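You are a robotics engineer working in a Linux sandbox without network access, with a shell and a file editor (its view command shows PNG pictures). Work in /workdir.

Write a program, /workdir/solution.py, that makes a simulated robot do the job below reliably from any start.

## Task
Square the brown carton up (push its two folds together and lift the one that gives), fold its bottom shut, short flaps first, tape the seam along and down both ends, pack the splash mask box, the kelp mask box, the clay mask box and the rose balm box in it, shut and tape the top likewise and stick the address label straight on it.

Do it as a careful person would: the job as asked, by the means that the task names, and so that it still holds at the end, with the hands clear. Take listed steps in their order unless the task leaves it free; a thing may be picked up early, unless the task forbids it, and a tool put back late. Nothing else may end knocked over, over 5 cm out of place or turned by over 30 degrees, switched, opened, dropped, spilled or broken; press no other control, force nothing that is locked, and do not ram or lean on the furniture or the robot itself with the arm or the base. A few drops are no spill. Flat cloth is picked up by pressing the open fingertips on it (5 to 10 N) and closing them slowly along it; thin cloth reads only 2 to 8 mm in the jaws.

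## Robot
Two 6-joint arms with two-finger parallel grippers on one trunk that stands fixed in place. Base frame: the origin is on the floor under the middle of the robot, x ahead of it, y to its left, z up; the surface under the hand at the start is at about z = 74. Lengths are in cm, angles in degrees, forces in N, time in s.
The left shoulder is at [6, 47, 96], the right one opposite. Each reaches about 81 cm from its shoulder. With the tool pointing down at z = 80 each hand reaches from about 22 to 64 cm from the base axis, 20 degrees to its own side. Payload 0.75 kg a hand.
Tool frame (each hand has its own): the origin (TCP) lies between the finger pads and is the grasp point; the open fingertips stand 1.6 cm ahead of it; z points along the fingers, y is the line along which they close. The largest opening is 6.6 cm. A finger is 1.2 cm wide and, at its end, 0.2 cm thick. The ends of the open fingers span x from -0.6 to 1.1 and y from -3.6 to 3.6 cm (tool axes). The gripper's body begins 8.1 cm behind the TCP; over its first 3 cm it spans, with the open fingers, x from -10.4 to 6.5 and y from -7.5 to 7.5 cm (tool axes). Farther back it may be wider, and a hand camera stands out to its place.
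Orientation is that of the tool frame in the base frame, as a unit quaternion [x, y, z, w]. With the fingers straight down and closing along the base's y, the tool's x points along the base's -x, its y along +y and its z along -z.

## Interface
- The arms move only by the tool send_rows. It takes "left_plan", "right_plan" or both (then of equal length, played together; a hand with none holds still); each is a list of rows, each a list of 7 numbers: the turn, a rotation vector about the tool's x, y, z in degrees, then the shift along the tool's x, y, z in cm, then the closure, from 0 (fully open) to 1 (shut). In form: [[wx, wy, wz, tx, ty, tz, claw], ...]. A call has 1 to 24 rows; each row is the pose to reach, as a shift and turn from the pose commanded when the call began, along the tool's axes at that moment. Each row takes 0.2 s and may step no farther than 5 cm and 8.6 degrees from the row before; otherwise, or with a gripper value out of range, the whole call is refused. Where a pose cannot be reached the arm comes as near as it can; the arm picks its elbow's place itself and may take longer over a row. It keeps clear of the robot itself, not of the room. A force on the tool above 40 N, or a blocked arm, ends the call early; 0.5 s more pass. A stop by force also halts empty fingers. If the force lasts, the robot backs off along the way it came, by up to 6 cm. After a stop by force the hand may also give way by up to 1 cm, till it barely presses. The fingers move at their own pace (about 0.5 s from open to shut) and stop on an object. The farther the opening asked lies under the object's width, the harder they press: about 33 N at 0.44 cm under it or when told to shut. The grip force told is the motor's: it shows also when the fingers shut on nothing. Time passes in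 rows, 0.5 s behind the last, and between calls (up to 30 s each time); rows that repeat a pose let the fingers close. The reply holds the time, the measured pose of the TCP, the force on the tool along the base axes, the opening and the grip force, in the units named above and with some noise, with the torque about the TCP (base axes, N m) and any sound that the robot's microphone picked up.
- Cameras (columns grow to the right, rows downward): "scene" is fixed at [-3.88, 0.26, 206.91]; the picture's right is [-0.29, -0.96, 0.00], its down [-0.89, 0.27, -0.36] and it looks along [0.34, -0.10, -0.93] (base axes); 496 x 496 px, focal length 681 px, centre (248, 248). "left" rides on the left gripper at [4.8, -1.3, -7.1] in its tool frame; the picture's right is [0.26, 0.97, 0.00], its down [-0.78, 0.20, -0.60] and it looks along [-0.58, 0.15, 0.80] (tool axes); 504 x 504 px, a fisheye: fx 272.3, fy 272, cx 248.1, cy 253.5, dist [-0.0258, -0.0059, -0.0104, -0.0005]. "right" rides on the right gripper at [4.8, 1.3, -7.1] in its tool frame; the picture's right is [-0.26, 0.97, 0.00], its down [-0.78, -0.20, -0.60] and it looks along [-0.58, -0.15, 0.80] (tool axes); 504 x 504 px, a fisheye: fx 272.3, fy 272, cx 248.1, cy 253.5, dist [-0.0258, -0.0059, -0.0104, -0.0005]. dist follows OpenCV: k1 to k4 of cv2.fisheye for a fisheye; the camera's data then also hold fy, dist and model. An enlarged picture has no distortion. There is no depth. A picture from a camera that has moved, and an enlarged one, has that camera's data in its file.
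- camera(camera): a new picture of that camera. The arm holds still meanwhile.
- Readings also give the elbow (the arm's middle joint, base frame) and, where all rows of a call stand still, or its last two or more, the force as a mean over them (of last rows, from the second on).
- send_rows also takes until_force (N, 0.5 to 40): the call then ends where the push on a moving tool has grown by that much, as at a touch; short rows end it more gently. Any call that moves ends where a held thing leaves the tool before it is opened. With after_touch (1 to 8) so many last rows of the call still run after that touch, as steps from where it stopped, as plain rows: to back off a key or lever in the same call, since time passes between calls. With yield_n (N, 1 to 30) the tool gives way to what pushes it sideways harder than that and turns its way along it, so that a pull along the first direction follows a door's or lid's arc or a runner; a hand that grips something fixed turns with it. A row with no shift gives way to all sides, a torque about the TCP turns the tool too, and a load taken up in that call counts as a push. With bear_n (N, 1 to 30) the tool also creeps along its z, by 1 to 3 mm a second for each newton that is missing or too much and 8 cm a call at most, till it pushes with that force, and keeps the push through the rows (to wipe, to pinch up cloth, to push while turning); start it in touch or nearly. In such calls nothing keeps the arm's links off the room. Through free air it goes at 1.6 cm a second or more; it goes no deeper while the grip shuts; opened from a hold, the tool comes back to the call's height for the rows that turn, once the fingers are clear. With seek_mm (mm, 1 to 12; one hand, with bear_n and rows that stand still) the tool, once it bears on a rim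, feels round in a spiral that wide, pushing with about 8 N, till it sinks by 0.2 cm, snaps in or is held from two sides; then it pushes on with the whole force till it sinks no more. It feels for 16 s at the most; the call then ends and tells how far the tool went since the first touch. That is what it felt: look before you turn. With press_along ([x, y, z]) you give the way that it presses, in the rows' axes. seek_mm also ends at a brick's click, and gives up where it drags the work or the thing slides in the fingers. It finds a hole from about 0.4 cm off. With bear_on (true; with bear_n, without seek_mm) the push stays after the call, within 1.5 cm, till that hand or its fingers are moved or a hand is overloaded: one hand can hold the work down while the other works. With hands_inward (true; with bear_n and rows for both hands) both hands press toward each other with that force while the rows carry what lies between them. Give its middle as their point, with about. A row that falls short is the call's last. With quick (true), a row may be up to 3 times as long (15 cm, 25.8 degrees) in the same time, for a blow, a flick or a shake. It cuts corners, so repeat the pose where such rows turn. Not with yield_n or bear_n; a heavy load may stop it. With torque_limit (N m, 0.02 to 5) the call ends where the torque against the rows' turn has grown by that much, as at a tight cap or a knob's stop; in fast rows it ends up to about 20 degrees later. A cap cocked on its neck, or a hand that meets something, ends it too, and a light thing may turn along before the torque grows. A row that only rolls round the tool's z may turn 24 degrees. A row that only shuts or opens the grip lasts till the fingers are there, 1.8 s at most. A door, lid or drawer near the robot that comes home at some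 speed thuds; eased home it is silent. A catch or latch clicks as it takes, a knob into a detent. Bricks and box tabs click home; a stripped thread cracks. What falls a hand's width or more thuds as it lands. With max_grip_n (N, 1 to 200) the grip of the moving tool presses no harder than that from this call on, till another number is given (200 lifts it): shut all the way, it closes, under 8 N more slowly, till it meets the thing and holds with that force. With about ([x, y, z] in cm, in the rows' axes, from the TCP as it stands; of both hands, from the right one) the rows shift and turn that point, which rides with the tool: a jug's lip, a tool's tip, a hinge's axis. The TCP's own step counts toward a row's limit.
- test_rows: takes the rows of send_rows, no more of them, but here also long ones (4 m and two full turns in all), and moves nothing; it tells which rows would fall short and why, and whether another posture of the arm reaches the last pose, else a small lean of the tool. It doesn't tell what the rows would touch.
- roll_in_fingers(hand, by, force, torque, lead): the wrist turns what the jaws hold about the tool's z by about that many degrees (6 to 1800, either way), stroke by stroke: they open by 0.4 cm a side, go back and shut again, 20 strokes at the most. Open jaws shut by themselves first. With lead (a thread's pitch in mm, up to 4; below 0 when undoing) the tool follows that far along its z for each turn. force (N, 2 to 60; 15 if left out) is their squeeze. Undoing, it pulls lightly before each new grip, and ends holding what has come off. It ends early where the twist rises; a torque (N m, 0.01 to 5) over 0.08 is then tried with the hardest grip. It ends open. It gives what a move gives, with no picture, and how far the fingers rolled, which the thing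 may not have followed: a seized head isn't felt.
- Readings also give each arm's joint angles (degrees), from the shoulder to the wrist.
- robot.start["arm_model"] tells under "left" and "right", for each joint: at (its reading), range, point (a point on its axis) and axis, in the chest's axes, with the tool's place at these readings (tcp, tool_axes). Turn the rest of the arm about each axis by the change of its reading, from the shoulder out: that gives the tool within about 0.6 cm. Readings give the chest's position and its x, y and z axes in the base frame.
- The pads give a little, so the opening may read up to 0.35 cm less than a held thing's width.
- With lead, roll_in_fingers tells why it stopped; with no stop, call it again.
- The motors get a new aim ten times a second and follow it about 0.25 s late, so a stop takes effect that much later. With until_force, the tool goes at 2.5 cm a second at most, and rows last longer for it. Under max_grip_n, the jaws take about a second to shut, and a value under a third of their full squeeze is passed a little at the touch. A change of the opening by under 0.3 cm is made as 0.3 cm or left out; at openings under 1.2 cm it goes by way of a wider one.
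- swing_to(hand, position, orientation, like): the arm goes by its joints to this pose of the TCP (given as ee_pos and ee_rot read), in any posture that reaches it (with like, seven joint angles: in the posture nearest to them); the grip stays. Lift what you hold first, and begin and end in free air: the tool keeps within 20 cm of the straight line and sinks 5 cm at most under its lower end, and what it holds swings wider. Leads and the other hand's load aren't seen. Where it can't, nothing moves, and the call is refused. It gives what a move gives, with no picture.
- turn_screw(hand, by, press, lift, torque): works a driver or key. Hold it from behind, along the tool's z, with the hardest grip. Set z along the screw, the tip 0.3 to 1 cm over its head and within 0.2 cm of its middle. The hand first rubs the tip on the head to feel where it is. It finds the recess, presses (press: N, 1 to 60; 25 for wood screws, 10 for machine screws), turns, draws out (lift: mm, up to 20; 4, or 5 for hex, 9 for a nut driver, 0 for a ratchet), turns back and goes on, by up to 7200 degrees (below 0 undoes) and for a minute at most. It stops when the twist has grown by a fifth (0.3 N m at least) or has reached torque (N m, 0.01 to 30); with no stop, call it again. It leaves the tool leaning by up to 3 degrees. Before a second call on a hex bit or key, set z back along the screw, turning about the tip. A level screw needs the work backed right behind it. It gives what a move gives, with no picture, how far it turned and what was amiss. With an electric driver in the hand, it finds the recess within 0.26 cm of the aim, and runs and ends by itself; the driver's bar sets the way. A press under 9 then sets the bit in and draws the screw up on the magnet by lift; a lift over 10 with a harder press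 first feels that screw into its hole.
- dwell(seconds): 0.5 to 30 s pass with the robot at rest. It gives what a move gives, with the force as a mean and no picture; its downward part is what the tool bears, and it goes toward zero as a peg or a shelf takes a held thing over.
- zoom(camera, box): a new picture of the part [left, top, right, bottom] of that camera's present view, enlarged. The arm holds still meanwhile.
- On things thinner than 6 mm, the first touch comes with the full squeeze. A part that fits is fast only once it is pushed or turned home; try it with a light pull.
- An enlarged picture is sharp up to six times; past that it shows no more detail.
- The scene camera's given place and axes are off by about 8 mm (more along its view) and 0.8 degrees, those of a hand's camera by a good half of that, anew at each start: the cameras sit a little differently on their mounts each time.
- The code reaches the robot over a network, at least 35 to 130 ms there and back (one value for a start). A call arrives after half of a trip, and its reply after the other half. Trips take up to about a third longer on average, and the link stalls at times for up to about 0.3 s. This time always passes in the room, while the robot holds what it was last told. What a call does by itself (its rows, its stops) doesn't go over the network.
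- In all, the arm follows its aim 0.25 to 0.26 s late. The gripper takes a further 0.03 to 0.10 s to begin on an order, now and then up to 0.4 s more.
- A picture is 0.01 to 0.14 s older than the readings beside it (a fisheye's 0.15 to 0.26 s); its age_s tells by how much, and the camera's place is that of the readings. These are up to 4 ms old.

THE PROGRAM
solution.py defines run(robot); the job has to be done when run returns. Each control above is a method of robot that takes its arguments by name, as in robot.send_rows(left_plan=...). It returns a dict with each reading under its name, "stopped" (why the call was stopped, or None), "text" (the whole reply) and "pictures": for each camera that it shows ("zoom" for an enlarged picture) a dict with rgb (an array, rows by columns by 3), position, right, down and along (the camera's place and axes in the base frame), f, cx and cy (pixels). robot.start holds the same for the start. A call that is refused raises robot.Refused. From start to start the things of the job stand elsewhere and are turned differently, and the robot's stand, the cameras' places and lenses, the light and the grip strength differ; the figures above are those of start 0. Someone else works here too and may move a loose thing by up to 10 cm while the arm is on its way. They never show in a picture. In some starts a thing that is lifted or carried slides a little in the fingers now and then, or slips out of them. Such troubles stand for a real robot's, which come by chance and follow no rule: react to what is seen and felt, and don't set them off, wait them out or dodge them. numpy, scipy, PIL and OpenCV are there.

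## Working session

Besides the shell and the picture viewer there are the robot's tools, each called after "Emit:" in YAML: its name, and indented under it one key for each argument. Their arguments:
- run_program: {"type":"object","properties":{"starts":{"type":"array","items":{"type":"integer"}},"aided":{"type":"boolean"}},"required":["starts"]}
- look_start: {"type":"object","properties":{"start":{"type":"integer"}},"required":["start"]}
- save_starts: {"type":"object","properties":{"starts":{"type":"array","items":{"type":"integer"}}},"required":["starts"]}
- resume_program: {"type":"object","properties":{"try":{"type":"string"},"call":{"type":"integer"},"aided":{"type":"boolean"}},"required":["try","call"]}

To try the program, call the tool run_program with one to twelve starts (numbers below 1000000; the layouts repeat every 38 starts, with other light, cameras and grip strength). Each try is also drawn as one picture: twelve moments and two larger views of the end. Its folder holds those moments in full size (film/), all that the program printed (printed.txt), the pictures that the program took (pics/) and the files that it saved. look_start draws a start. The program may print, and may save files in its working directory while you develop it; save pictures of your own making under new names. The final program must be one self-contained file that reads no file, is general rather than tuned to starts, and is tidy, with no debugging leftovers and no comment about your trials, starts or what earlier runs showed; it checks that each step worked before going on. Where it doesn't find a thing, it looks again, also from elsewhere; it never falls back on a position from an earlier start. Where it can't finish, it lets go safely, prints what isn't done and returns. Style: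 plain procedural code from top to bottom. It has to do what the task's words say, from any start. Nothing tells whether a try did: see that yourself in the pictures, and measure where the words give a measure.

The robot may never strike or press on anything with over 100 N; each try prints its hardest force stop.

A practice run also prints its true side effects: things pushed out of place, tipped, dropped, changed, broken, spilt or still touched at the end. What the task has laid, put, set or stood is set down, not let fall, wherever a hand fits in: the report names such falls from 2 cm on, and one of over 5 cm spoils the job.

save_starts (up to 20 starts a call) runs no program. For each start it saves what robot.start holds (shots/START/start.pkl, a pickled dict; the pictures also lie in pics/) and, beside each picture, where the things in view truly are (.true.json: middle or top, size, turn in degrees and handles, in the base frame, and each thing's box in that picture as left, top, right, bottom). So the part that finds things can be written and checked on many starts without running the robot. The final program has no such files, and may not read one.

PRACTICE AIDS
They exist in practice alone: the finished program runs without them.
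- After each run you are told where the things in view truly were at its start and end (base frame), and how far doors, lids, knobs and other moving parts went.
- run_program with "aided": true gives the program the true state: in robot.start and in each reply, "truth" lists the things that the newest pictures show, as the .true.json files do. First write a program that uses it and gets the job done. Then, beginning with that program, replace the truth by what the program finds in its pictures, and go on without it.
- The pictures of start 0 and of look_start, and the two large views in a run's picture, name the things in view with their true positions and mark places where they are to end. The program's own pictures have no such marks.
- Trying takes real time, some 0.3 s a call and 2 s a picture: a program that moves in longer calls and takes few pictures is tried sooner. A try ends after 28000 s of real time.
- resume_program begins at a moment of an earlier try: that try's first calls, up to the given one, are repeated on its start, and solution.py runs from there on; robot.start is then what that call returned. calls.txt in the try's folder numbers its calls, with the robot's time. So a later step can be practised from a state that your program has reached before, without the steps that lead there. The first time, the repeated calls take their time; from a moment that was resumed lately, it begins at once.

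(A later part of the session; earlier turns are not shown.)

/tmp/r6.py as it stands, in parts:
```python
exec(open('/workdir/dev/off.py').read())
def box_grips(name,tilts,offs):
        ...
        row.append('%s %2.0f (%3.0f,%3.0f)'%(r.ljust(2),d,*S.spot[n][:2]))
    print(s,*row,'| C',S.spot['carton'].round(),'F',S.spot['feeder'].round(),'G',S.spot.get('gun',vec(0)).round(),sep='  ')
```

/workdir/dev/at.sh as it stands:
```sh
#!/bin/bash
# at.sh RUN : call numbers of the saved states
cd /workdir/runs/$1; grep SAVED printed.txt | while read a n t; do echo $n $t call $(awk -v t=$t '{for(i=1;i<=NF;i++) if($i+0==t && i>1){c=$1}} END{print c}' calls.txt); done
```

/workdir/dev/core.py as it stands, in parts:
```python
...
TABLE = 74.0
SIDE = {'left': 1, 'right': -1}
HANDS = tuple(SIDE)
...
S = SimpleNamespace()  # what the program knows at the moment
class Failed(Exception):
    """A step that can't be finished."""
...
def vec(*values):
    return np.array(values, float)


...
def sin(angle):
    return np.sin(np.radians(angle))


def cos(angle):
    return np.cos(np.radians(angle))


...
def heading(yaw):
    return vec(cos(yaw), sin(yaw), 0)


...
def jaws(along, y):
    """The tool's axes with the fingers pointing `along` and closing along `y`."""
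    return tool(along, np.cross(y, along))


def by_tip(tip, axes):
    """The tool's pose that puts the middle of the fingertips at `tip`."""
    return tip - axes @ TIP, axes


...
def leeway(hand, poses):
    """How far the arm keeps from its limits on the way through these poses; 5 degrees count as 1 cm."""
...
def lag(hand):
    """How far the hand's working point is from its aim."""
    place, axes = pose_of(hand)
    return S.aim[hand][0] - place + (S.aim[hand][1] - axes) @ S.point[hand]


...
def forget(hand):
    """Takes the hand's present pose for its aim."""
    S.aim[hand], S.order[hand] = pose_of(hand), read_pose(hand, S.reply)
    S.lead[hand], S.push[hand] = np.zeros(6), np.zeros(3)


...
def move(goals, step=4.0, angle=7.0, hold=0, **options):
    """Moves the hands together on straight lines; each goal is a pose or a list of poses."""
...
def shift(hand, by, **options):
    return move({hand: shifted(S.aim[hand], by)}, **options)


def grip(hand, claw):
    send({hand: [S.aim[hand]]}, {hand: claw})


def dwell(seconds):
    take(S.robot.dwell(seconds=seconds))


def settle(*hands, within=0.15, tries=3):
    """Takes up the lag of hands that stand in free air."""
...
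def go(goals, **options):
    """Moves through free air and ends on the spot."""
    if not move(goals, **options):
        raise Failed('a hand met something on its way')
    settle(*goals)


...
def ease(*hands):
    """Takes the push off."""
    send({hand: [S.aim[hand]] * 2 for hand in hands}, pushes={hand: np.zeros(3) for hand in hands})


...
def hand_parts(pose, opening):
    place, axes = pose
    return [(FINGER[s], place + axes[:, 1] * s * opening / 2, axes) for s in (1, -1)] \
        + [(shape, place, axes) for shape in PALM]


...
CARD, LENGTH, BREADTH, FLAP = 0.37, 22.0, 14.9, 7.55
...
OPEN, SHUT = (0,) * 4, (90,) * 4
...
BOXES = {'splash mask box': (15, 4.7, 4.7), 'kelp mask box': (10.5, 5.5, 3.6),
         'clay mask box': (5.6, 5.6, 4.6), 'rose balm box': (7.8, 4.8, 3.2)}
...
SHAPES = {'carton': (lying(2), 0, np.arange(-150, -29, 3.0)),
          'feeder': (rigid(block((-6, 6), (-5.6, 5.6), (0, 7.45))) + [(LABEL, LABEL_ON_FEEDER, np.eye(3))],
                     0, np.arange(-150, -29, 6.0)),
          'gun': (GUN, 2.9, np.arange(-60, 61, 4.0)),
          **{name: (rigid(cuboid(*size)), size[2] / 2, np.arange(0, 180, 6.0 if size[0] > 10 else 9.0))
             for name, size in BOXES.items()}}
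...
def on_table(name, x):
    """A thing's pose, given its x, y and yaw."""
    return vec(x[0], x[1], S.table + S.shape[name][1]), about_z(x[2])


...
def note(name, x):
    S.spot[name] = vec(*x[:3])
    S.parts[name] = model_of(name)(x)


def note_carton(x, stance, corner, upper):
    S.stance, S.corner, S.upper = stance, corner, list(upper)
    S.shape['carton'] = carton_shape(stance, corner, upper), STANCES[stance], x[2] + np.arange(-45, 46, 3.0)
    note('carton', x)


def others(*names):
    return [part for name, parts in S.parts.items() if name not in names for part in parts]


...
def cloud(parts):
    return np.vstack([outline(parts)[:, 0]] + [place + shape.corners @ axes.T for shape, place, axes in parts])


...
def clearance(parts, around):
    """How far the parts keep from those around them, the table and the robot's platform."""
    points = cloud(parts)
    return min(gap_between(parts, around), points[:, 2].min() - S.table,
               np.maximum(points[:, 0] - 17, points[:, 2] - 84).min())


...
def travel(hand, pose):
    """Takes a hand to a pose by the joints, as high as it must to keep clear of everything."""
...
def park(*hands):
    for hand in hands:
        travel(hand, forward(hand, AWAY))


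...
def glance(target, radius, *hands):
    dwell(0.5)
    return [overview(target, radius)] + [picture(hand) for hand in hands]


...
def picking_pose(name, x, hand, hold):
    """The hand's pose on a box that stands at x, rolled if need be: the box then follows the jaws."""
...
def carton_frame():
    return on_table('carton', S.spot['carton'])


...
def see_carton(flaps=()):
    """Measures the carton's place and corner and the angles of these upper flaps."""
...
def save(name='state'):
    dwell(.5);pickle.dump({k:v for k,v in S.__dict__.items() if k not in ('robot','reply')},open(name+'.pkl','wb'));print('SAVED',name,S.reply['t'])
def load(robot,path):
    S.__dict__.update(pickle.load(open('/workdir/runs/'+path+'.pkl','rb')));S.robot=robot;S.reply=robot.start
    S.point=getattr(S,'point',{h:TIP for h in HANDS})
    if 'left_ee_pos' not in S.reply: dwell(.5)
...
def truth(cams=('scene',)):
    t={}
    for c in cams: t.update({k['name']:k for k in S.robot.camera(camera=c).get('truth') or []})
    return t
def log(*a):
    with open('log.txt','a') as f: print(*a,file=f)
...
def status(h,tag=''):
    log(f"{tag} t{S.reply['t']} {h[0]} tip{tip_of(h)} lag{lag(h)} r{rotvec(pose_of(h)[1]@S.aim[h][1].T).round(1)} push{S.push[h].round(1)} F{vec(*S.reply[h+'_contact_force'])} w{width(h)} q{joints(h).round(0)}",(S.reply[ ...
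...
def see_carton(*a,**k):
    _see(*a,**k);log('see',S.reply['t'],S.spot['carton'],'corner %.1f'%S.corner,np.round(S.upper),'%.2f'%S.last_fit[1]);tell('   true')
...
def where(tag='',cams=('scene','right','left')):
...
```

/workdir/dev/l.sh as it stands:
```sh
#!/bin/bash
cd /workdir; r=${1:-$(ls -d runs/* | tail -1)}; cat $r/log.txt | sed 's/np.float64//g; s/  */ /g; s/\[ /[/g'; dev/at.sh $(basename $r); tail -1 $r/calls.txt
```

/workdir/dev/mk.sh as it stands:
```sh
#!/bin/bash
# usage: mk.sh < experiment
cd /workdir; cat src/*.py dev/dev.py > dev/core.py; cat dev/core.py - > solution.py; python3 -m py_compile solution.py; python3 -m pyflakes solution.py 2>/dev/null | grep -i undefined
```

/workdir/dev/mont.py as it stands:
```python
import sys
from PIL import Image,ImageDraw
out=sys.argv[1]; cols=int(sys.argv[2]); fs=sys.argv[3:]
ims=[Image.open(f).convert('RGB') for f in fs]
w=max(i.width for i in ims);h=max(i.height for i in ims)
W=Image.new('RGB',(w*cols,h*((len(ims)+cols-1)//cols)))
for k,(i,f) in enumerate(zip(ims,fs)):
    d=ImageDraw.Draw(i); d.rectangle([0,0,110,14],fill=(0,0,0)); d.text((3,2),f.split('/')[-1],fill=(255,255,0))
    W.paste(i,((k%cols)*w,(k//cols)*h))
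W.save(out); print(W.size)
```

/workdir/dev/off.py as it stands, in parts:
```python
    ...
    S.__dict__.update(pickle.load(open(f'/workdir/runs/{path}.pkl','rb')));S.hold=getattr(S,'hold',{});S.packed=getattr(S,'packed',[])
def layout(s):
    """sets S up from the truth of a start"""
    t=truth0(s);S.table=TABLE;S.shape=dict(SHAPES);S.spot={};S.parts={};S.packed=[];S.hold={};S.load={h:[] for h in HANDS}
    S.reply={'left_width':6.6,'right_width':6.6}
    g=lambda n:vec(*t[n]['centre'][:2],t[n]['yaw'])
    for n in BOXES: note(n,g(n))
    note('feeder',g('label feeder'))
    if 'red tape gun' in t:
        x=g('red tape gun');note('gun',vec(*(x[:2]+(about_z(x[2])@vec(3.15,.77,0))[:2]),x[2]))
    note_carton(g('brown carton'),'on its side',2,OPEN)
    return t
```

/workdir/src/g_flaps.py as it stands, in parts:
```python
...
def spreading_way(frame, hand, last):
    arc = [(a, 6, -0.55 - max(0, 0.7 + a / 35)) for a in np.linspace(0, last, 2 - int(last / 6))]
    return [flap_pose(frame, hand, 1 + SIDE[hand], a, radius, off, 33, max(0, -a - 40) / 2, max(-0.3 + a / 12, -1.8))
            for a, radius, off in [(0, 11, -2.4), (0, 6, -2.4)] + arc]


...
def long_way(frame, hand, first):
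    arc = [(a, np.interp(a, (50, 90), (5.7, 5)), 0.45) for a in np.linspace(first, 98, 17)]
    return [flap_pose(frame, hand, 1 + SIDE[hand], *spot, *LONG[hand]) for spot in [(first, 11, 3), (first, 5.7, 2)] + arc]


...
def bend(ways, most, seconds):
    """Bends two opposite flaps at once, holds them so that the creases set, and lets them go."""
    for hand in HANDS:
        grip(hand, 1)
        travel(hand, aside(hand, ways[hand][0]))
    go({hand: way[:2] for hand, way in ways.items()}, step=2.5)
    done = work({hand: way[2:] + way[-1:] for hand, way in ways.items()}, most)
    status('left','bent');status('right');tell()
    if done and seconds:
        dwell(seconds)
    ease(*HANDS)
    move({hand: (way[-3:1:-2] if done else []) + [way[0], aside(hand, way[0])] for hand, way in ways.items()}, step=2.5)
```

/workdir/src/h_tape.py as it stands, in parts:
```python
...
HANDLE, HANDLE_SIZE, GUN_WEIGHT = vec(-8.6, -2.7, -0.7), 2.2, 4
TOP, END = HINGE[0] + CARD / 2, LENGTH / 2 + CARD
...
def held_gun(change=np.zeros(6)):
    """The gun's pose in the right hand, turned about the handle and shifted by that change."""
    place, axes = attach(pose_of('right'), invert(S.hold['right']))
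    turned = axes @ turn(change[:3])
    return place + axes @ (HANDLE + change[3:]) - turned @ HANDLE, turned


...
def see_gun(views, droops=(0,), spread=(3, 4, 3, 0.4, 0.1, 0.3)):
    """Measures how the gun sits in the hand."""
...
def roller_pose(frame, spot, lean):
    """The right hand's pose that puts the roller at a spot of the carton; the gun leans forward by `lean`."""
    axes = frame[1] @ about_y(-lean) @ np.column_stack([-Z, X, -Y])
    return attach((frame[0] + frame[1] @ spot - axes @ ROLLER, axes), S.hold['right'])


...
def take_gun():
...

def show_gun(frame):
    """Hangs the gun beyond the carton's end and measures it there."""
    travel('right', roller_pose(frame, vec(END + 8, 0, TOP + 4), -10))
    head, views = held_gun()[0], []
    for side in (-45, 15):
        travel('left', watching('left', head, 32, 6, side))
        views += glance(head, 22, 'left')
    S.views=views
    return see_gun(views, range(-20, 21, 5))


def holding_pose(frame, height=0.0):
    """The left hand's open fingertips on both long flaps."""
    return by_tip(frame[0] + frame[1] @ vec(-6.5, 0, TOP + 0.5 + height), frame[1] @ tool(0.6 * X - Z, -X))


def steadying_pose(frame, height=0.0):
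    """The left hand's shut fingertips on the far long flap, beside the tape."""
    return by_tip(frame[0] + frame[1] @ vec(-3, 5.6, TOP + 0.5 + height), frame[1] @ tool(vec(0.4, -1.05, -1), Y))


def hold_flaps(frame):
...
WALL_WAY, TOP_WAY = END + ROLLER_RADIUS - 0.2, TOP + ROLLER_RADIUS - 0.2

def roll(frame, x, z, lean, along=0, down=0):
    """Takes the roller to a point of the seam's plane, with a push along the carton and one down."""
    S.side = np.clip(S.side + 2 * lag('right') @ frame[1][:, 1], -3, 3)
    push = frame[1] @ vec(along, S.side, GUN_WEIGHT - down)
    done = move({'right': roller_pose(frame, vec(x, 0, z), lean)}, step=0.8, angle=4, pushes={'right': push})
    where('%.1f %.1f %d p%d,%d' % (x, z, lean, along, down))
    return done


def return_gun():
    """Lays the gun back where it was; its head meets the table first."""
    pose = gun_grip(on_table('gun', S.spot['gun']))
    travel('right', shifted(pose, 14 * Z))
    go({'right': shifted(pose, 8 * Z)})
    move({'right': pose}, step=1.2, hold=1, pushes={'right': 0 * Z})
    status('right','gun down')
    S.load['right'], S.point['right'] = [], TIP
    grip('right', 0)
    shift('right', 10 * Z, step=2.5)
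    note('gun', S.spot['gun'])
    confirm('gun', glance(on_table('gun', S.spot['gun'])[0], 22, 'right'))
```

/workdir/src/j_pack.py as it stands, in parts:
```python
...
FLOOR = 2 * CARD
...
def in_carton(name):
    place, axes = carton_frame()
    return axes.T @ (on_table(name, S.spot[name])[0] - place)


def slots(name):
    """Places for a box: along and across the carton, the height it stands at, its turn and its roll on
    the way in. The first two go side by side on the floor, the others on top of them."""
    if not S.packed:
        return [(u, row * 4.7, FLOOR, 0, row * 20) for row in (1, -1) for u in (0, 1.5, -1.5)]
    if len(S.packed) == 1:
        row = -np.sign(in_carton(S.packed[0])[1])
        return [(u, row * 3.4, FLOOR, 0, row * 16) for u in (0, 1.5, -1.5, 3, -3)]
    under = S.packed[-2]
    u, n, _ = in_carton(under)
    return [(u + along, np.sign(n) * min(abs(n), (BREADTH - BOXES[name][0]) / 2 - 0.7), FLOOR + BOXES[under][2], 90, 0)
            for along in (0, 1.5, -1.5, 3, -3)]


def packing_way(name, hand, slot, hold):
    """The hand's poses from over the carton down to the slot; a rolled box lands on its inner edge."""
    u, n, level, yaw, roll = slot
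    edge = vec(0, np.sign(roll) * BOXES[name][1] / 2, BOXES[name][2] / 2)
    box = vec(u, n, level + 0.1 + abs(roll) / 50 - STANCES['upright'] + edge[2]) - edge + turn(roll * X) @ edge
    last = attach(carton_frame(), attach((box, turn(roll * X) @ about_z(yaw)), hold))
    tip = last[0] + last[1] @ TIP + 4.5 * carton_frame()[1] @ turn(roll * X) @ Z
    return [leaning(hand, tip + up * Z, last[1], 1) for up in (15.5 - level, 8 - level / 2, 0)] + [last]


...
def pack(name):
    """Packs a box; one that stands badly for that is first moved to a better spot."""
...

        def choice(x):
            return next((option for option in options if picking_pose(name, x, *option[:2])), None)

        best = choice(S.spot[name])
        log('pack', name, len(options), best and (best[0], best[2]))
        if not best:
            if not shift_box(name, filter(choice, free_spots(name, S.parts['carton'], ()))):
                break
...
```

```bash
cd /workdir; python3 - <<'E'
s=open('/workdir/dev/off.py').read()
s=s[:s.index('def layout(s)')]+'''def layout(s):
    L,S.near=pickle.load(open('/workdir/dev/layouts.pkl','rb'))[s];S.table=TABLE;S.shape=dict(SHAPES);S.spot={};S.parts={};S.packed=[];S.hold={};S.load={h:[] for h in HANDS}
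    S.reply={'left_width':6.6,'right_width':6.6}
    for n,x in L.items(): note(n,x)
    note_carton(L['carton'],'on its side',2,OPEN)
    points = cloud(others());S.span = points[:, 1].min(), points[:, 1].max() + 4
'''
open('/workdir/dev/off.py','w').write(s)
E
sed -i "s/,'| C',S.spot\['carton'\].round()//; s/,'G',S.spot.get('gun',vec(0)).round()/,S.near/" /tmp/r6.py; time python3 /tmp/r6.py | sed 's/\. /  /g; s/\.\]/]/g; s/   */ /g'
python3 dev/mont.py view/a.png 3 shots/{7,28,35,22,6,20}/pics/000_scene.png
```

```text
0 A 53 ( 35, -3) B 66 ( 61,-10) A 48 ( 35, 9) A 35 ( 31, 23) F [ 56 14 -104] 22
1 A 38 ( 34, 21) A 63 ( 55, 8) A 40 ( 43, 31) A 55 ( 53, 18) F [ 69 21 -90] 27
2 A 48 ( 36, 10) A 61 ( 54, 9) A 41 ( 44, 32) A 34 ( 31, 25) F [ 55 23 -90] 22
3 A 47 ( 34, 9) B 70 ( 63, 6) A 34 ( 35, 29) A 39 ( 32, 19) F [ 51 27 -90] 22
4 A 51 ( 35, -6) XX 70 ( 63, -6) A 52 ( 49, 18) A 53 ( 38, 5) F [ 60 8 -90] 27
5 A 54 ( 38, 4) B 64 ( 54, 4) A 46 ( 42, 19) A 38 ( 29, 16) F [ 57 16 -88] 22
6 A 50 ( 37, -7) B 66 ( 57, -5) A 54 ( 46, 11) A 49 ( 32, 5) F [ 58 11 -89] 22
7 A 50 ( 46, 17) XX 69 ( 66, 14) A 43 ( 46, 32) A 33 ( 32, 26) F [ 62 26 -72] 27
8 A 57 ( 41, 2) B 69 ( 59, 3) A 51 ( 43, 12) A 43 ( 33, 13) F [ 65 16 -98] 27
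9 A 47 ( 37,-12) A 65 ( 58, -8) A 58 ( 43, 3) A 46 ( 33, 10) F [ 57 7 -96] 27
10 A 52 ( 40, -7) XX 70 ( 60, -4) A 59 ( 46, 3) A 52 ( 44, 12) F [ 59 12 -80] 27
11 A 48 ( 36, 10) A 58 ( 51, 10) A 38 ( 32, 19) A 38 ( 38, 28) F [ 53 23 -80] 22
12 A 57 ( 43, 3) B 69 ( 60, 5) A 57 ( 57, 22) A 54 ( 48, 13) F [ 69 17 -83] 32
13 A 53 ( 46, 12) B 63 ( 62, 18) A 44 ( 45, 27) A 38 ( 36, 22) F [ 60 32 -79] 27
14 A 39 ( 33, 19) XX 66 ( 64, 16) A 53 ( 48, 15) A 32 ( 35, 34) F [ 52 29 -99] 27
15 A 46 ( 40, 16) B 69 ( 62, 8) A 37 ( 38, 29) A 38 ( 30, 18) F [ 56 26 -85] 22
16 A 56 ( 38, -1) A 65 ( 59,-10) A 51 ( 37, 7) A 46 ( 42, 18) F [ 58 16 -80] 22
17 A 48 ( 36, 10) A 64 ( 59, 10) A 48 ( 43, 16) A 41 ( 41, 25) F [ 55 23 -90] 22
18 A 61 ( 45, -1) C 69 ( 60, -3) A 55 ( 46, 10) A 41 ( 30, 14) F [ 60 14 -79] 22
19 A 47 ( 34, 9) XX 65 ( 63, 16) A 38 ( 31, 18) A 33 ( 34, 29) F [ 51 25 -96] 22
20 A 50 ( 35, 6) A 60 ( 52, 8) A 49 ( 46, 19) A 37 ( 33, 22) F [ 62 20 -81] 27
21 A 65 ( 52, -1) B 56 ( 53, 17) A 44 ( 40, 19) A 50 ( 38, 8) F [ 65 13 -90] 32
22 A 58 ( 41, -0) C 70 ( 58, -0) A 54 ( 44, 9) A 40 ( 34, 19) F [ 60 13 -90] 27
23 A 48 ( 38, 11) B 65 ( 58, 9) A 48 ( 48, 22) A 36 ( 36, 26) F [ 66 22 -101] 27
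24 A 51 ( 48, 17) B 68 ( 65, 14) A 43 ( 47, 33) A 35 ( 32, 23) F [ 60 28 -90] 27
25 A 57 ( 42, 2) C 68 ( 61, 8) A 47 ( 43, 18) A 41 ( 34, 17) F [ 66 19 -88] 27
26 A 53 ( 39, 5) C 68 ( 59, 4) A 39 ( 31, 18) A 44 ( 41, 21) F [ 58 19 -93] 22
27 A 49 ( 39, 10) XX 69 ( 64, 9) A 44 ( 46, 30) A 56 ( 53, 16) F [ 66 23 -93] 27
28 A 39 ( 39, 26) B 65 ( 57, 6) A 48 ( 41, 14) A 56 ( 41, 3) F [ 56 20 -91] 27
29 A 48 ( 37,-10) B 68 ( 69,-22) A 57 ( 38, 0) A 61 ( 51, 6) F [ 64 3 -103] 22
30 A 53 ( 34, 3) B 69 ( 61, -6) A 63 ( 49, 1) A 45 ( 38, 16) F [ 58 13 -102] 22
31 A 50 ( 37, 8) A 61 ( 55, 10) A 41 ( 34, 17) A 31 ( 31, 27) F [ 55 26 -81] 22
32 A 49 ( 42, 14) A 61 ( 54, 9) A 41 ( 42, 28) A 38 ( 31, 18) F [ 57 25 -68] 22
33 A 54 ( 50, 16) D 67 ( 64, 13) A 38 ( 42, 32) A 30 ( 33, 34) F [ 60 31 -95] 27
34 A 53 ( 35, -2) A 65 ( 50, -0) A 48 ( 37, 10) A 42 ( 37, 19) F [ 54 15 -93] 22
35 A 53 ( 38, 4) B 66 ( 56, -3) A 48 ( 45, 18) A 42 ( 34, 17) F [ 59 13 -83] 22
36 A 51 ( 38, -7) A 49 ( 45, 17) A 60 ( 46, 2) A 42 ( 34, 16) F [ 60 8 -90] 27
37 A 58 ( 44, -4) B 67 ( 60, -7) A 54 ( 44, 9) A 49 ( 46, 18) F [ 60 9 -101] 32
(1488, 992)
real	0m4.182s
user	0m4.327s
sys	0m0.040s
```

View /workdir/view/a.png

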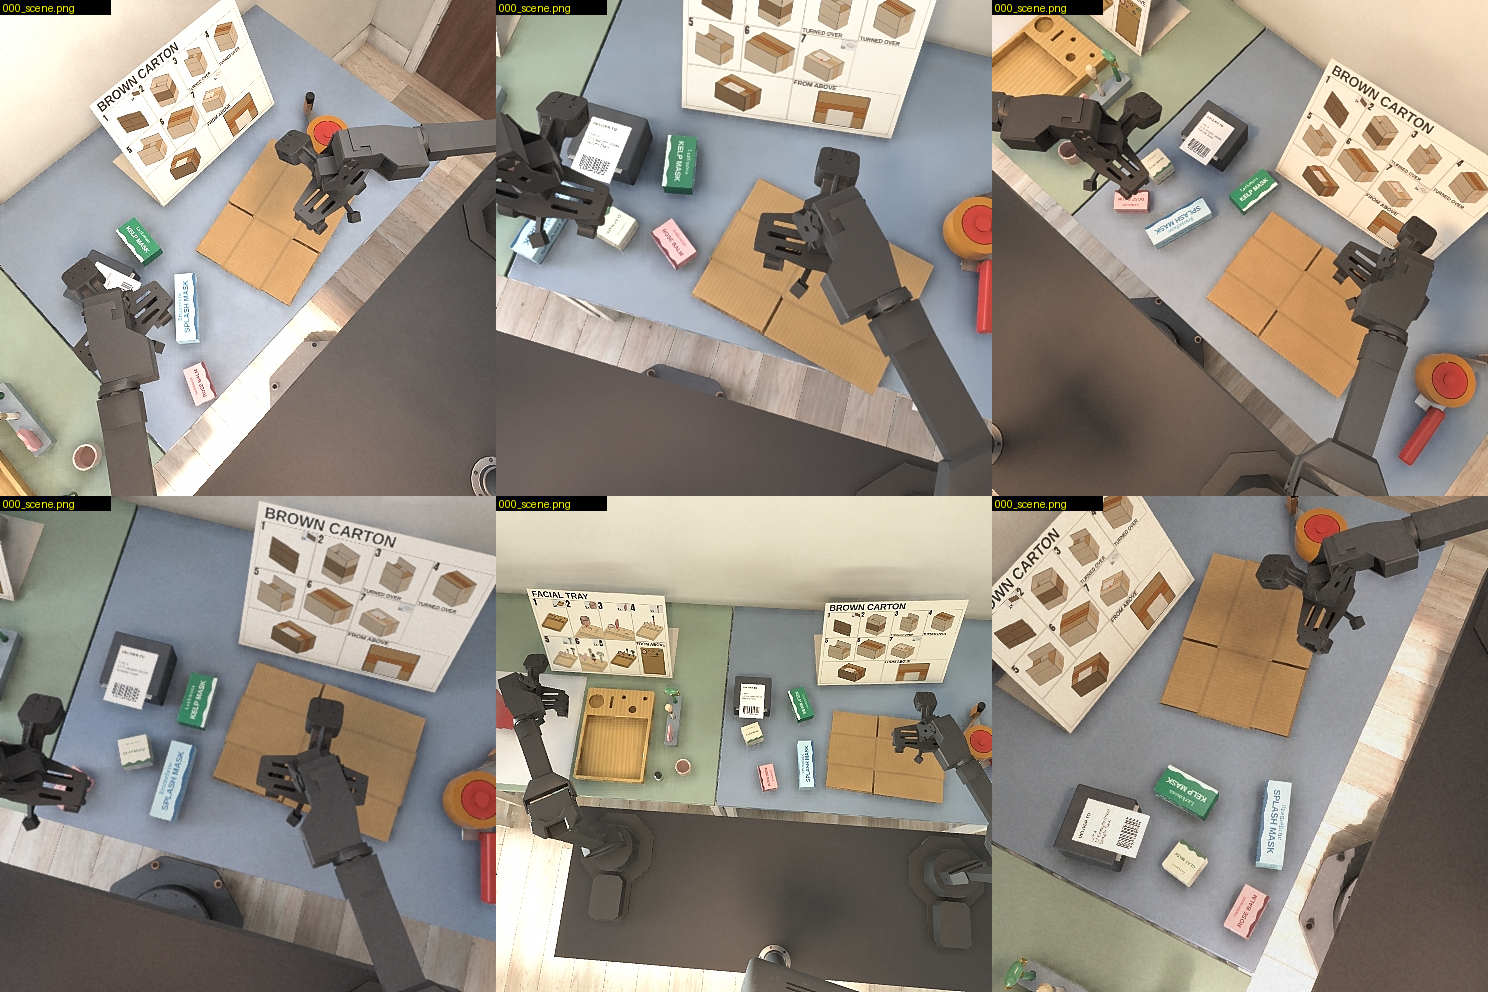

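```bash
cd /workdir
dev/mk.sh <<'E'
def run(robot):
    load(robot,'092_start24/spla');name='kelp mask box';hand='left'
    for lean,f in ((30,4),(30,2),(42,4)):
        top=on_table(name,S.spot[name])[0]+1.8*Z;back=heading(165)
        P=lambda d,up=0:by_tip(top+d*back+(up+.15)*Z,jaws(-cos(lean)*Z-sin(lean)*back,Z))
        log('room',leeway(hand,[P(0,5),P(0),P(4)]),clearance(hand_parts(P(0),0),others(name)))
        grip(hand,1);travel(hand,P(0,5));go({hand:P(0,1)});move({hand:P(0)},step=.4,hold=2,pushes={hand:-f*Z});status(hand)
        move({hand:P(3)},step=.6,hold=2,pushes={hand:-f*Z+f/2*back});status(hand)
        ease(hand);shift(hand,7*Z);t=truth(('scene','left'))[name];log(lean,f,S.spot[name],t['centre'],t['yaw'])
        note(name,vec(*t['centre'][:2],t['yaw']))
E
```

```text
(no output)
```

Emit:
resume_program:
  try: "092_start24"
  call: 737
  aided: true

```text
start 24: the program ran to its end; ended at 1076 s after 35 calls; force stops 0; side effects: none; picture: runs/093_start24/film.png
truly, at the start (base frame, cm): brown carton middle [46.2, -3.3, 74.2], turned -90.0 degrees; splash mask box middle [47.6, 17.2, 76.3], turned 78.0 degrees; brown carton inside top [41.2, -3.3, 81.8], turned -90.0 degrees; kelp mask box middle [65.0, 14.0, 75.8], turned 129.0 degrees; clay mask box middle [46.6, 33.3, 76.3], turned -170.0 degrees; rose balm box middle [32.3, 23.3, 75.6], turned 86.0 degrees; address label middle [57.7, 27.8, 81.5], turned -90.0 degrees; brown carton front bottom flap middle [36.8, -3.3, 74.2], turned to 0.0 degrees (shut 90.0, open 0.0); brown carton back bottom flap middle [36.8, -18.2, 75.1], turned to 0.0 degrees (shut 90.0, open 0.0); brown carton left bottom flap middle [37.2, 0.3, 74.8], turned to 0.0 degrees (shut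 90.0, open 0.0); brown carton back wall middle [46.2, -18.2, 75.1], turned to 178.0 degrees (shut 90.0, open 0.0); brown carton left wall middle [46.2, 0.3, 74.8], turned to 2.0 degrees (shut 90.0, open 0.0); label feeder middle [60.3, 27.7, 77.7], turned -90.0 degrees; small pink bowl middle [38.2, 51.7, 75.8], turned -90.0 degrees; brown carton front top flap middle [55.6, -3.3, 74.2], turned to 0.0 degrees (shut 90.0, open 0.0); brown carton left top flap middle [55.2, 0.3, 74.8], turned to 0.0 degrees (shut 90.0, open 0.0)
truly, at the end (base frame, cm): brown carton middle [33.2, -11.9, 79.7], turned 147.0 degrees; splash mask box middle [39.6, -1.7, 77.1], turned -30.0 degrees; brown carton inside top [37.4, -5.5, 74.8], turned 147.0 degrees; kelp mask box middle [56.6, 15.9, 75.8], turned 124.0 degrees; clay mask box middle [46.6, 33.3, 76.3], turned -170.0 degrees; rose balm box middle [32.3, 23.3, 75.6], turned 86.0 degrees; address label middle [57.7, 27.8, 81.5], turned -90.0 degrees; brown carton front top flap middle [31.8, -14.0, 88.2], turned to -40.8 degrees (shut 90.0, open 0.0); label feeder middle [60.3, 27.8, 77.7], turned -90.0 degrees; brown carton back top flap middle [42.6, 3.5, 88.0], turned to -45.7 degrees (shut 90.0, open 0.0); brown carton back wall middle [41.1, 1.2, 79.7], turned to 92.6 degrees (shut 90.0, open 0.0); brown carton right top flap middle [27.8, 0.8, 88.7], turned to 0.0 degrees (shut 90.0, open 0.0); brown carton back bottom flap middle [39.0, -2.0, 74.2], turned to 90.0 degrees (shut 90.0, open 0.0); brown carton left top flap middle [46.5, -11.5, 88.7], turned to -0.0 degrees (shut 90.0, open 0.0); brown carton left wall middle [46.5, -11.5, 79.7], turned to 87.4 degrees (shut 90.0, open 0.0); brown carton left bottom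 flap middle [43.2, -9.6, 74.5], turned to 89.7 degrees (shut 90.0, open 0.0)
truly, parts that move: brown carton front bottom flap turns from 90 (shut) to 0 (open) degrees: 0 at the start, 0 to 90.2 on the way, 90 at the end; brown carton back bottom flap turns from 90 (shut) to 0 (open) degrees: 0 at the start, 0 to 90.1 on the way, 90 at the end; brown carton left bottom flap turns from 90 (shut) to 0 (open) degrees: 0 at the start, 0 to 89.9 on the way, 89.7 at the end; brown carton back wall turns from 90 (shut) to 0 (open) degrees: 178 at the start, 92.6 to 178 on the way, 92.6 at the end; brown carton left wall turns from 90 (shut) to 0 (open) degrees: 2 at the start, 2 to 87.4 on the way, 87.4 at the end; brown carton front top flap turns from 90 (shut) to 0 (open) degrees: 0 at the start, -70.9 to 0.9 on the way, -40.8 at the end; brown carton left top flap turns from 90 (shut) to 0 (open) degrees: 0 at the start, 0 to 0 on the way, -0 at the end; brown carton back top flap turns from 90 (shut) to 0 (open) degrees: 0.9 at the start, -80.3 to 0.9 on the way, -45.7 at the end
```

```bash
cd /workdir; dev/l.sh | cut -c1-200
```

```text
room 1.960595109852629 0.9902785073360958
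 t1049.4 l tip[65.08 13.76 77.49] lag[-0.13 -0.1 -0.05] r[0. -0.1 0.4] push[0. 0. -4.] F[-1. 1.5 0.8] w0.0 q[32. 60. 48. -13. 43. -65.] 
 t1051.5 l tip[61.89 14.37 77.37] lag[0.16 0.07 0.07] r[-0.2 0.2 -0.1] push[-1.9 0.5 -4. ] F[4.6 -2.6 1. ] w0.0 q[33. 53. 63. -15. 36. -62.] 
30 4 [64.95 13.66 127.6 ] [62.1, 14.5, 75.8] 128.0
room 3.375877303111815 0.3550564709181299
 t1059.9 l tip[62.28 14.34 77.47] lag[-0.18 0.16 -0.03] r[-0.2 -0.2 -0. ] push[0. 0. -2.] F[-0.9 -0.2 1.2] w0.0 q[33. 53. 62. -15. 36. -62.] 
 t1061.9 l tip[59.1 15.09 77.39] lag[0.1 0.18 0.05] r[0. 0.2 -0.1] push[-1. 0.3 -2. ] F[4.6 -3.3 -0.2] w0.0 q[35. 48. 74. -19. 31. -57.] 
30 2 [62.1 14.5 128. ] [59.1, 15.1, 75.8] 128.0
room 0.718867831224868 -0.34073195409730417
 t1071.3 l tip[58.52 14.05 77.38] lag[0.58 1.05 0.06] r[0.4 0.1 -1.4] push[0. 0. -4.] F[-4.5 2.8 7.8] w0.0 q[37. 45. 85. -55. 17. -20.] 
 t1073.3 l tip[55.67 14.98 77.44] lag[0.53 0.89 0. ] r[0.4 -0.2 -1.8] push[-1.9 0.5 -4. ] F[4.2 -2.2 2.3] w0.0 q[38. 41. 94. -71. 15. -4.] 
42 4 [59.1 15.1 128. ] [56.6, 15.9, 75.8] 124.0
772 1075.6 s camera
```

```bash
cd /workdir; for r in 077 078 080 082 083 084; do echo "## $r"; sed -n '/^def run(robot)/,$p' runs/${r}_*/solution.py | cut -c1-250; done; grep -h "^see\|true\|gun fit" runs/07[78]_*/log.txt runs/08[02]_*/log.txt | cut -c1-150
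```

```text
## 077
def run(robot):
    load(robot,'074_start24/stood')
    bend({h:spreading_way(carton_frame(),h,-40) for h in HANDS},13,3)
    S.upper[0]=S.upper[2]=-16
    see_carton(flaps=(0,2));save('spread')
    bend({h:short_way(carton_frame(),h) for h in HANDS},12,30)
    S.upper[1]=S.upper[3]=88
    see_carton(flaps=range(4));save('short')
    bend({h:long_way(carton_frame(),h,min(S.upper[0],S.upper[2])) for h in HANDS},14,30)
    S.upper[0]=S.upper[2]=53
    see_carton(flaps=(0,2));save('long')
## 078
def run(robot):
    load(robot,'077_start24/short')
    for h in HANDS: forget(h)
    bend({h:long_way(carton_frame(),h,S.upper[1+SIDE[h]]) for h in HANDS},14,30)
    S.upper[0]=S.upper[2]=53
    see_carton(flaps=(0,2));save('long')
## 080
def run(robot):
    load(robot,'078_start24/long')
    take_gun();where('lifted');F=carton_frame()
    print(show_gun(F));where('shown');pickle.dump([slim(v) for v in S.views],open('views.pkl','wb'));del S.views
    print(hold_flaps(F));status('left');S.upper=[90]*4;note_carton(S.spot['carton'],S.stance,S.corner,SHUT);tell();picture('left');picture('right');save('held')
## 082
def run(robot):
    load(robot,'080_start24/held');F=carton_frame()
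    see_gun(glance(held_gun()[0],22,'left','right'));where('seen');log(S.reply['right_finger_force'],S.reply['left_finger_force'])
    roll(F,-LEG,-5,0,out=4);settle('right');roll(F,-LEG,-5,0,out=.5)
    for p in (2,3,4,5): roll(F,-LEG,-5,p,-.2)
    save('wall')
    for w in (-17,-16,-15,-CORNER,-13,-12.2,-11.4): roll(F,w,-5,5,-.2)
    for w,p in ((-10.5,6),(-9,8),(-7,8),(-5,7),(-3,6),(-1,5),(1,4),(2.5,3)): roll(F,w,-5,p,-.2)
    log(list(truth()))
    save('half')
## 083
def run(robot):
    load(robot,'082_start24/wall');F=carton_frame();S.side=0
    for z in (2.2,4,5.5): roll(F,WALL_WAY,z,-5,-5)
    roll(F,12,6.5,-5,-4);roll(F,11.5,7.4,-5,-2);roll(F,10,7.5,-5)
    roll(F,10,TOP_WAY,-5,0,8)
    for x in (8,5,2,-2): roll(F,x,TOP_WAY,-5,-2,8)
    save('half')
    ease('left');shift('left',5*Z-3*F[1][:,0]);grip('left',1)
    move({'left':[steadying_pose(F,8),steadying_pose(F,1.5)]});status('left','over')
    move({'left':steadying_pose(F)},step=.5,hold=2,pushes={'left':-14*Z});status('left','steady');tell()
    for x,l,p in ((-4.5,0,8),(-7,10,7),(-9,25,6),(-10.5,40,6)): roll(F,x,TOP_WAY,l,-1,p)
    save('edge')
    roll(F,-11.7,6.3,45,3,5);roll(F,-WALL_WAY,5,48,5,2)
    for z in (3.5,2,.7): roll(F,-WALL_WAY,z,48,5,1)
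    save('down')
    for l in (40,32,24): roll(F,-WALL_WAY,.7,l,3)
    roll(F,-WALL_WAY-3,1,24);roll(F,-WALL_WAY-7,2,24);roll(F,-WALL_WAY-7,10,24);tell()
    save('cut')
## 084
def run(robot):
    load(robot,'083_start24/edge');F=carton_frame();S.side=0
    roll(F,-11.3,TOP_WAY,44,-2,3);roll(F,-12.6,6.8,46,-1,0);roll(F,-13,5.2,48);roll(F,-WALL_WAY,5,48,4.5)
    for z in (3.5,2,.7): roll(F,-WALL_WAY,z,48,4.5,1)
    save('down')
    for l in (40,32,24): roll(F,-WALL_WAY,.7,l,3)
    roll(F,-WALL_WAY-3,1,24);roll(F,-WALL_WAY-7,2,24);roll(F,-WALL_WAY-7,12,24);tell()
    save('cut')
    ease('left');shift('left',8*Z);park('left')
    return_gun()
    note_carton(S.spot['carton'],'on its flaps',S.corner,SHUT)
    for h,s in (('left',-1),('right',1)):
        grip(h,0);t=F[0]+F[1]@vec(s*11,0,3)
        travel(h,looking(h,t+F[1]@vec(s*20,0,16),t,Z));dwell(.5);v=picture(h);cv2.imwrite(h+'.png',v.rgb[...,::-1])
    save('end')
see 381.7 [ 39.34 -10.06 -50.65] corner 91.9 [-17.  -0. -27.  -0.] 0.65
   true 381.7 C[33.9, -15.0, 87.1]y-50t90 fbf=-18 kbf=-25 kw=88 lw=92 rw=92
see 463.7 [ 39.6   -9.96 -51.  ] corner 90.1 [-18.  91. -26.  83.] 0.69
   true 463.7 C[34.0, -14.8, 87.1]y-50t90 fbf=-18 kbf=-25 kw=90 lbf=92 lw=90 rbf=92 rw=90
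see 536.8 [ 45.15  -6.42 -47.35] corner 87.6 [-14.  90. -26.  83.] 0.72
   true 536.8 C[39.6, -11.3, 87.1]y-47t90 fbf=-14 kbf=-24 kw=93 lbf=91 lw=87 rbf=91 rw=87
see 536.9 [ 40.4   -9.24 -46.26] corner 87.6 [53. 91. 53. 83.] 0.68
   true 536.9 C[34.9, -14.2, 87.1]y-46t90 fbf=53 kbf=53 kw=93 lbf=91 lw=87 rbf=92 rw=87
lifted 565.9 true [ 42.3 -11.4  -3.6] lean 42 axis [0.26 0.46 0.85] mine [ 42.  -11.7  -3.9] F [ 0.5 -0.1 -5.1] lag [-0.4  0.1 -0.1] w 2.2 
  gun fit [ 0.94  0.21 -0.8  -0.07 -0.03  0.54] 0.58
shown 587.2 true [18.4  0.5  9.7] lean -10 axis [ 0.05 -1.   -0.05] mine [18.3 -0.3  9.5] F [-0.9 -1.9 -4.7] lag [ 0.7 -0.1  0.4] w 2.2 
  gun fit [-1.99  2.82 -0.39  0.46 -0.02  0.34] 0.61
seen [18.2  0.7  9.7] L-10 ax [ 1. -3.] mine [18.1  0.3  9.1] F [-1. -1. -5.] w 2.2 
```

```bash
cd /workdir
python3 - <<'E'
s=open('/workdir/src/j_pack.py').read()
a=s.index("    under = S.packed[-2]");b=s.index("def packing_way")
s=s[:a]+'''    under = S.packed[-2]
    n = np.clip(in_carton(under)[1], *vec(-1, 1) * ((BREADTH - BOXES[name][0]) / 2 - 0.7))
    return [(n * cos(S.corner), n, FLOOR + BOXES[under][2], 90, 0)]


'''+s[b:]
s=s.replace("the others on top of them.","the others on top of them, in the\n    middle, where the short flaps don't sweep.")
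s=s.replace("""        def choice(x):
            return next((option for option in options if picking_pose(name, x, *option[:2])), None)

        best = choice(S.spot[name])
""","""        def choice(x):
            return next((option for option in options if picking_pose(name, x, *option[:2])), None)

        if not choice(S.spot[name]):
            note(name, S.spot[name] + 180 * Z)
        best = choice(S.spot[name])
""")
open('/workdir/src/j_pack.py','w').write(s)

s=open('/workdir/src/g_flaps.py').read()
s+='''

def crease(what, flaps, way, most, seconds, rest, enough):
    """Bends a pair of flaps till they rest at about that angle, `enough` at the least."""
    for _ in range(3):
        bend({hand: way(carton_frame(), hand) for hand in HANDS}, most, seconds)
        note_carton(S.spot['carton'], S.stance, S.corner, [rest if k in flaps else S.upper[k] for k in range(4)])
        see_carton(flaps=range(4))
        if all((S.upper[k] - enough) * rest > 0 for k in flaps):
            return
    raise Failed(f'the {what} flaps do not stay bent')


def spread_flaps(last, seconds):
    crease('long', (0, 2), lambda frame, hand: spreading_way(frame, hand, last), 14, seconds, 0.55 * last, 0.6 * last + 13)


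def fold_flaps():
    """Folds the short flaps in, then the long ones over them."""
    crease('short', (1, 3), short_way, 12, 60 if S.packed else 30, 88, 76)
    crease('long', (0, 2), lambda frame, hand: long_way(frame, hand, S.upper[1 + SIDE[hand]]), 14, 30, 53, 40)
'''
s=s.replace("""    if done and seconds:
        dwell(seconds)
""","""    for left in range(seconds * done, 0, -30):
        dwell(min(left, 30))
""")
open('/workdir/src/g_flaps.py','w').write(s)

s=open('/workdir/src/h_tape.py').read()
a=s.index("def show_gun");b=s.index("def holding_pose")
s=s[:a]+s[b:]
a=s.index("def roll(");b=s.index("def return_gun")
s=s[:a]+'''def roll(frame, *steps):
    """Takes the roller through points of the seam's plane, each with the gun's lean, a push along the
    carton and one down. Returns what was heard."""
    S.heard = ''
    for x, z, lean, along, down in steps:
        S.side = np.clip(S.side + 2 * lag('right') @ frame[1][:, 1], -3, 3)
        push = frame[1] @ vec(along, S.side, GUN_WEIGHT - down)
        if not move({'right': roller_pose(frame, vec(x, 0, z), lean)}, step=0.8, angle=4, pushes={'right': push}):
            raise Failed('the tape gun met something')
        h=S.heard;where('%.1f %.1f %d p%d,%d' % (x, z, lean, along, down));S.heard=h
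    return S.heard


def lay_tape(frame):
    """One strip up the far end, along the seam and down the near end. True if it was heard to run off
    the roll on all three and to be cut only then."""
    S.side = 0
    roll(frame, (WALL_WAY + 4, 0.7, -5, 0, 0))
    settle('right')
    for push in (5, 7.5):
        far = roll(frame, (WALL_WAY + 0.7, 0.7, -5, 0, 0), (WALL_WAY, 0.7, -5, -2, 0),
                   *((WALL_WAY, z, -5, -push, 0) for z in (0.7, 2.2, 4, 5.5)))
        if 'rip' in far:
            break
        roll(frame, (WALL_WAY + 1.5, 5.5, -5, 0, 0))
    first = roll(frame, (12, 6.5, -5, -4, 0), (11.5, 7.4, -5, -2, 0), (10, 7.5, -5, 0, 0), (10, TOP_WAY, -5, 0, 8),
                 *((x, TOP_WAY, -5, -2, 8) for x in (8, 5, 2, -2)))
    ease('left')
    shift('left', 5 * Z - 3 * frame[1][:, 0])
    grip('left', 1)
    move({'left': [steadying_pose(frame, 8), steadying_pose(frame, 1.5)]})
    move({'left': steadying_pose(frame)}, step=0.5, hold=2, pushes={'left': -14 * Z})
    second = roll(frame, (-4.5, TOP_WAY, 0, -1, 8), (-7, TOP_WAY, 10, -1, 7), (-9, TOP_WAY, 25, -1, 6),
                  (-10.5, TOP_WAY, 40, -1, 6), (-11.3, TOP_WAY, 44, -2, 3))
    near = roll(frame, (-12.6, 6.8, 46, -1, 0), (-13, 5.2, 48, 0, 0), (-WALL_WAY, 5, 48, 4.5, 0),
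                *((-WALL_WAY, z, 48, 4.5, 1) for z in (3.5, 2, 0.7)))
    cut = roll(frame, *((-WALL_WAY, 0.7, lean, 3, 0) for lean in (40, 32, 24)),
               (-WALL_WAY - 3, 1, 24, 0, 0), (-WALL_WAY - 7, 3, 24, 0, 0), (-WALL_WAY - 7, 12, 24, 0, 0))
    ease('left')
    shift('left', 8 * Z)
    log('heard', far, '|', first, '|', second, '|', near, '|', cut)
    return all('rip' in heard for heard in (far, first, second, near)) and 'snap' not in far + first + second


def tape_seam():
    """Holds the long flaps shut and tapes them."""
    take_gun()
    frame = carton_frame()
    travel('right', roller_pose(frame, vec(END + 8, 0, TOP + 4), -10))
    if not hold_flaps(frame):
        raise Failed('the long flaps do not shut')
    note_carton(S.spot['carton'], S.stance, S.corner, SHUT)
    see_gun(glance(held_gun()[0], 22, *HANDS), range(-15, 16, 5))
    save('held')
    lay_tape(frame)
    park('left')
    return_gun()


'''+s[b:]
open('/workdir/src/h_tape.py','w').write(s)
E
dev/mk.sh <<'E'
def run(robot):
    load(robot,'092_start24/spla');[forget(h) for h in HANDS]
    note('kelp mask box',vec(56.6,15.9,124));note('splash mask box',vec(39.6,-1.7,-30));note('carton',vec(37.2,-5.4,-33))
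    see_carton(flaps=(0,2))
    for name in list(BOXES)[1:]:
        pack(name);S.views=None;save(name[:4])
    fold_flaps();S.views=None;save('folded')
E
```

```text
(no output)
```

Emit:
resume_program:
  try: "093_start24"
  call: 772
  aided: true

```text
start 24: the program crashed; ended at 1183 s after 81 calls; force stops 0; side effects: none; picture: runs/094_start24/film.png
truly, at the start (base frame, cm): brown carton middle [46.2, -3.3, 74.2], turned -90.0 degrees; splash mask box middle [47.6, 17.2, 76.3], turned 78.0 degrees; brown carton inside top [41.2, -3.3, 81.8], turned -90.0 degrees; kelp mask box middle [65.0, 14.0, 75.8], turned 129.0 degrees; clay mask box middle [46.6, 33.3, 76.3], turned -170.0 degrees; rose balm box middle [32.3, 23.3, 75.6], turned 86.0 degrees; address label middle [57.7, 27.8, 81.5], turned -90.0 degrees; brown carton front bottom flap middle [36.8, -3.3, 74.2], turned to 0.0 degrees (shut 90.0, open 0.0); brown carton back bottom flap middle [36.8, -18.2, 75.1], turned to 0.0 degrees (shut 90.0, open 0.0); brown carton left bottom flap middle [37.2, 0.3, 74.8], turned to 0.0 degrees (shut 90.0, open 0.0); brown carton back wall middle [46.2, -18.2, 75.1], turned to 178.0 degrees (shut 90.0, open 0.0); brown carton left wall middle [46.2, 0.3, 74.8], turned to 2.0 degrees (shut 90.0, open 0.0); label feeder middle [60.3, 27.7, 77.7], turned -90.0 degrees; small pink bowl middle [38.2, 51.7, 75.8], turned -90.0 degrees; brown carton front top flap middle [55.6, -3.3, 74.2], turned to 0.0 degrees (shut 90.0, open 0.0); brown carton left top flap middle [55.2, 0.3, 74.8], turned to 0.0 degrees (shut 90.0, open 0.0)
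truly, at the end (base frame, cm): brown carton middle [32.7, -11.5, 79.7], turned 146.0 degrees; splash mask box middle [39.2, -1.3, 77.1], turned -31.0 degrees; brown carton inside top [37.0, -5.2, 74.8], turned 146.0 degrees; kelp mask box middle [35.6, -7.7, 76.5], turned -34.0 degrees; clay mask box middle [38.6, -1.3, 81.7], turned 147.0 degrees; rose balm box middle [32.3, 23.3, 75.6], turned 86.0 degrees; address label middle [57.7, 27.8, 81.5], turned -90.0 degrees; brown carton front top flap middle [31.4, -13.6, 88.2], turned to -40.8 degrees (shut 90.0, open 0.0); brown carton right top flap middle [27.3, 1.3, 88.7], turned to -1.4 degrees (shut 90.0, open 0.0); brown carton back top flap middle [42.2, 3.9, 88.0], turned to -45.7 degrees (shut 90.0, open 0.0); brown carton right wall middle [27.4, 1.2, 79.7], turned to 87.4 degrees (shut 90.0, open 0.0); brown carton left top flap middle [46.0, -11.2, 88.7], turned to -0.0 degrees (shut 90.0, open 0.0); brown carton back wall middle [40.7, 1.6, 79.7], turned to 92.6 degrees (shut 90.0, open 0.0); brown carton right bottom flap middle [30.7, -0.8, 74.5], turned to 89.7 degrees (shut 90.0, open 0.0); brown carton front bottom flap middle [34.9, -8.4, 74.2], turned to 90.0 degrees (shut 90.0, open 0.0); brown carton left wall middle [46.0, -11.2, 79.7], turned to 87.4 degrees (shut 90.0, open 0.0)
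truly, parts that move: brown carton front bottom flap turns from 90 (shut) to 0 (open) degrees: 0 at the start, 0 to 90 on the way, 90 at the end; brown carton back bottom flap turns from 90 (shut) to 0 (open) degrees: 0 at the start, 0 to 90 on the way, 90 at the end; brown carton left bottom flap turns from 90 (shut) to 0 (open) degrees: 0 at the start, 0 to 89.7 on the way, 89.7 at the end; brown carton back wall turns from 90 (shut) to 0 (open) degrees: 178 at the start, 92.6 to 178 on the way, 92.6 at the end; brown carton left wall turns from 90 (shut) to 0 (open) degrees: 2 at the start, 2 to 87.4 on the way, 87.4 at the end; brown carton front top flap turns from 90 (shut) to 0 (open) degrees: 0 at the start, -41 to 0 on the way, -40.8 at the end; brown carton left top flap turns from 90 (shut) to 0 (open) degrees: 0 at the start, 0 to 0 on the way, -0 at the end; brown carton right top flap turns from 90 (shut) to 0 (open) degrees: 0 at the start, -5.6 to 0 on the way, -1.4 at the end
SAVED kelp 1133.9
SAVED clay 1183.3
Traceback (most recent call last):
  File "solution.py", line 1837, in run
    pack(name);S.views=None;save(name[:4])
    ~~~~^^^^^^
  File "solution.py", line 1772, in pack
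    raise Failed(f'the {name} could not be packed')
<run_path>.Failed: the rose balm box could not be packed
```

```bash
cd /workdir; dev/l.sh | cut -c1-200
```

```text
see 1082.1 [36.96 -5.41 -34.05] corner 92.7 [-43. -0. -47. 0.] 0.60
 true 1082.1 C[33.2, -11.9, 79.7]y147t90 fbf=90 ftf=-41 ktf=-46 kw=93 lw=87 rbf=90 rw=87
pack kelp mask box 16 ('left', (0, (-3.4), 0.74, 0, (-16.0)))
confirm 1092.3 kelp m True [56.55 15.63 123.74] d [-0.05 -0.27 -0.26] 0.66
in t1113.8 l tip[35.71 -7.8 78.36] lag[-0.27 0.14 -0.73] r[-0.7 -0.5 0. ] push[0. 0. 0.] F[-2.1 5.1 0.8] w5.51 q[57. 64. 34. 15. 75. -161.] 
 1113.8 C[33.2, -11.9, 79.7]y146t90 fbf=90 ftf=-41 kbf=90 kw=93 lbf=90 lw=87 rbf=90 rtf=-6 rw=87
open t1115.3 l tip[35.88 -8.05 78.34] lag[-0.44 0.39 -0.71] r[-1.3 -0.9 0.1] push[0. 0. 0.] F[2.7 -2.5 1.3] w6.01 q[57. 64. 34. 15. 74. -161.] 
see 1130.3 [36.53 -5.04 -34.26] corner 92.7 [-42. -0. -47. -1.] 0.60
 true 1130.3 C[32.7, -11.5, 79.7]y146t90 fbf=90 ftf=-41 ktf=-46 kw=93 lw=87 rbf=90 rw=87
packed kelp mask box (0, (-3.4), 0.74, 0, (-16.0)) expected [35.05 -8.23 -34.05] seen [35.31 -7.76 -35.11] 0.80 [35.6, -7.7, 76.5]
pack clay mask box 23 ('left', ((-0.1895015669051529), (3.95), 5.44, 90, 0))
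confirm 1146.8 clay m True [46.68 33.13 99.32] d [-0.02 0.05 0.33] 0.66
in t1164.3 l tip[38.8 -1.44 81.96] lag[-0.21 -0.23 -0.33] r[0.2 -0.4 -0.1] push[0. 0. 0.] F[-3.7 5.5 0.3] w5.72 q[56. 58. 39. -0. 83. 112.] 
 1164.3 C[32.7, -11.5, 79.7]y146t90 fbf=90 kbf=90 ktf=-46 kw=93 lbf=90 lw=87 rbf=90 rw=87
open t1165.9 l tip[38.76 -1.52 81.9 ] lag[-0.17 -0.15 -0.27] r[0. -0.4 -0.1] push[0. 0. 0.] F[-0.9 0.9 -0.7] w6.12 q[56. 58. 39. -0. 83. 112.] 
see 1179.6 [36.51 -5.02 -34.28] corner 92.7 [-40. -0. -47. -1.] 0.60
 true 1179.6 C[32.7, -11.5, 79.7]y146t90 fbf=90 ftf=-41 ktf=-46 kw=93 lw=87 rbf=90 rw=87
packed clay mask box ((-0.1895015669051529), (3.95), 5.44, 90, 0) expected [38.59 -1.67 55.74] seen [38.44 -1.38 56.17] 0.70 [38.6, -1.3, 81.7]
pack rose balm box 5 None
kelp 1133.9 call 817
clay 1183.3 call 853
853 1183.3 s dwell
```

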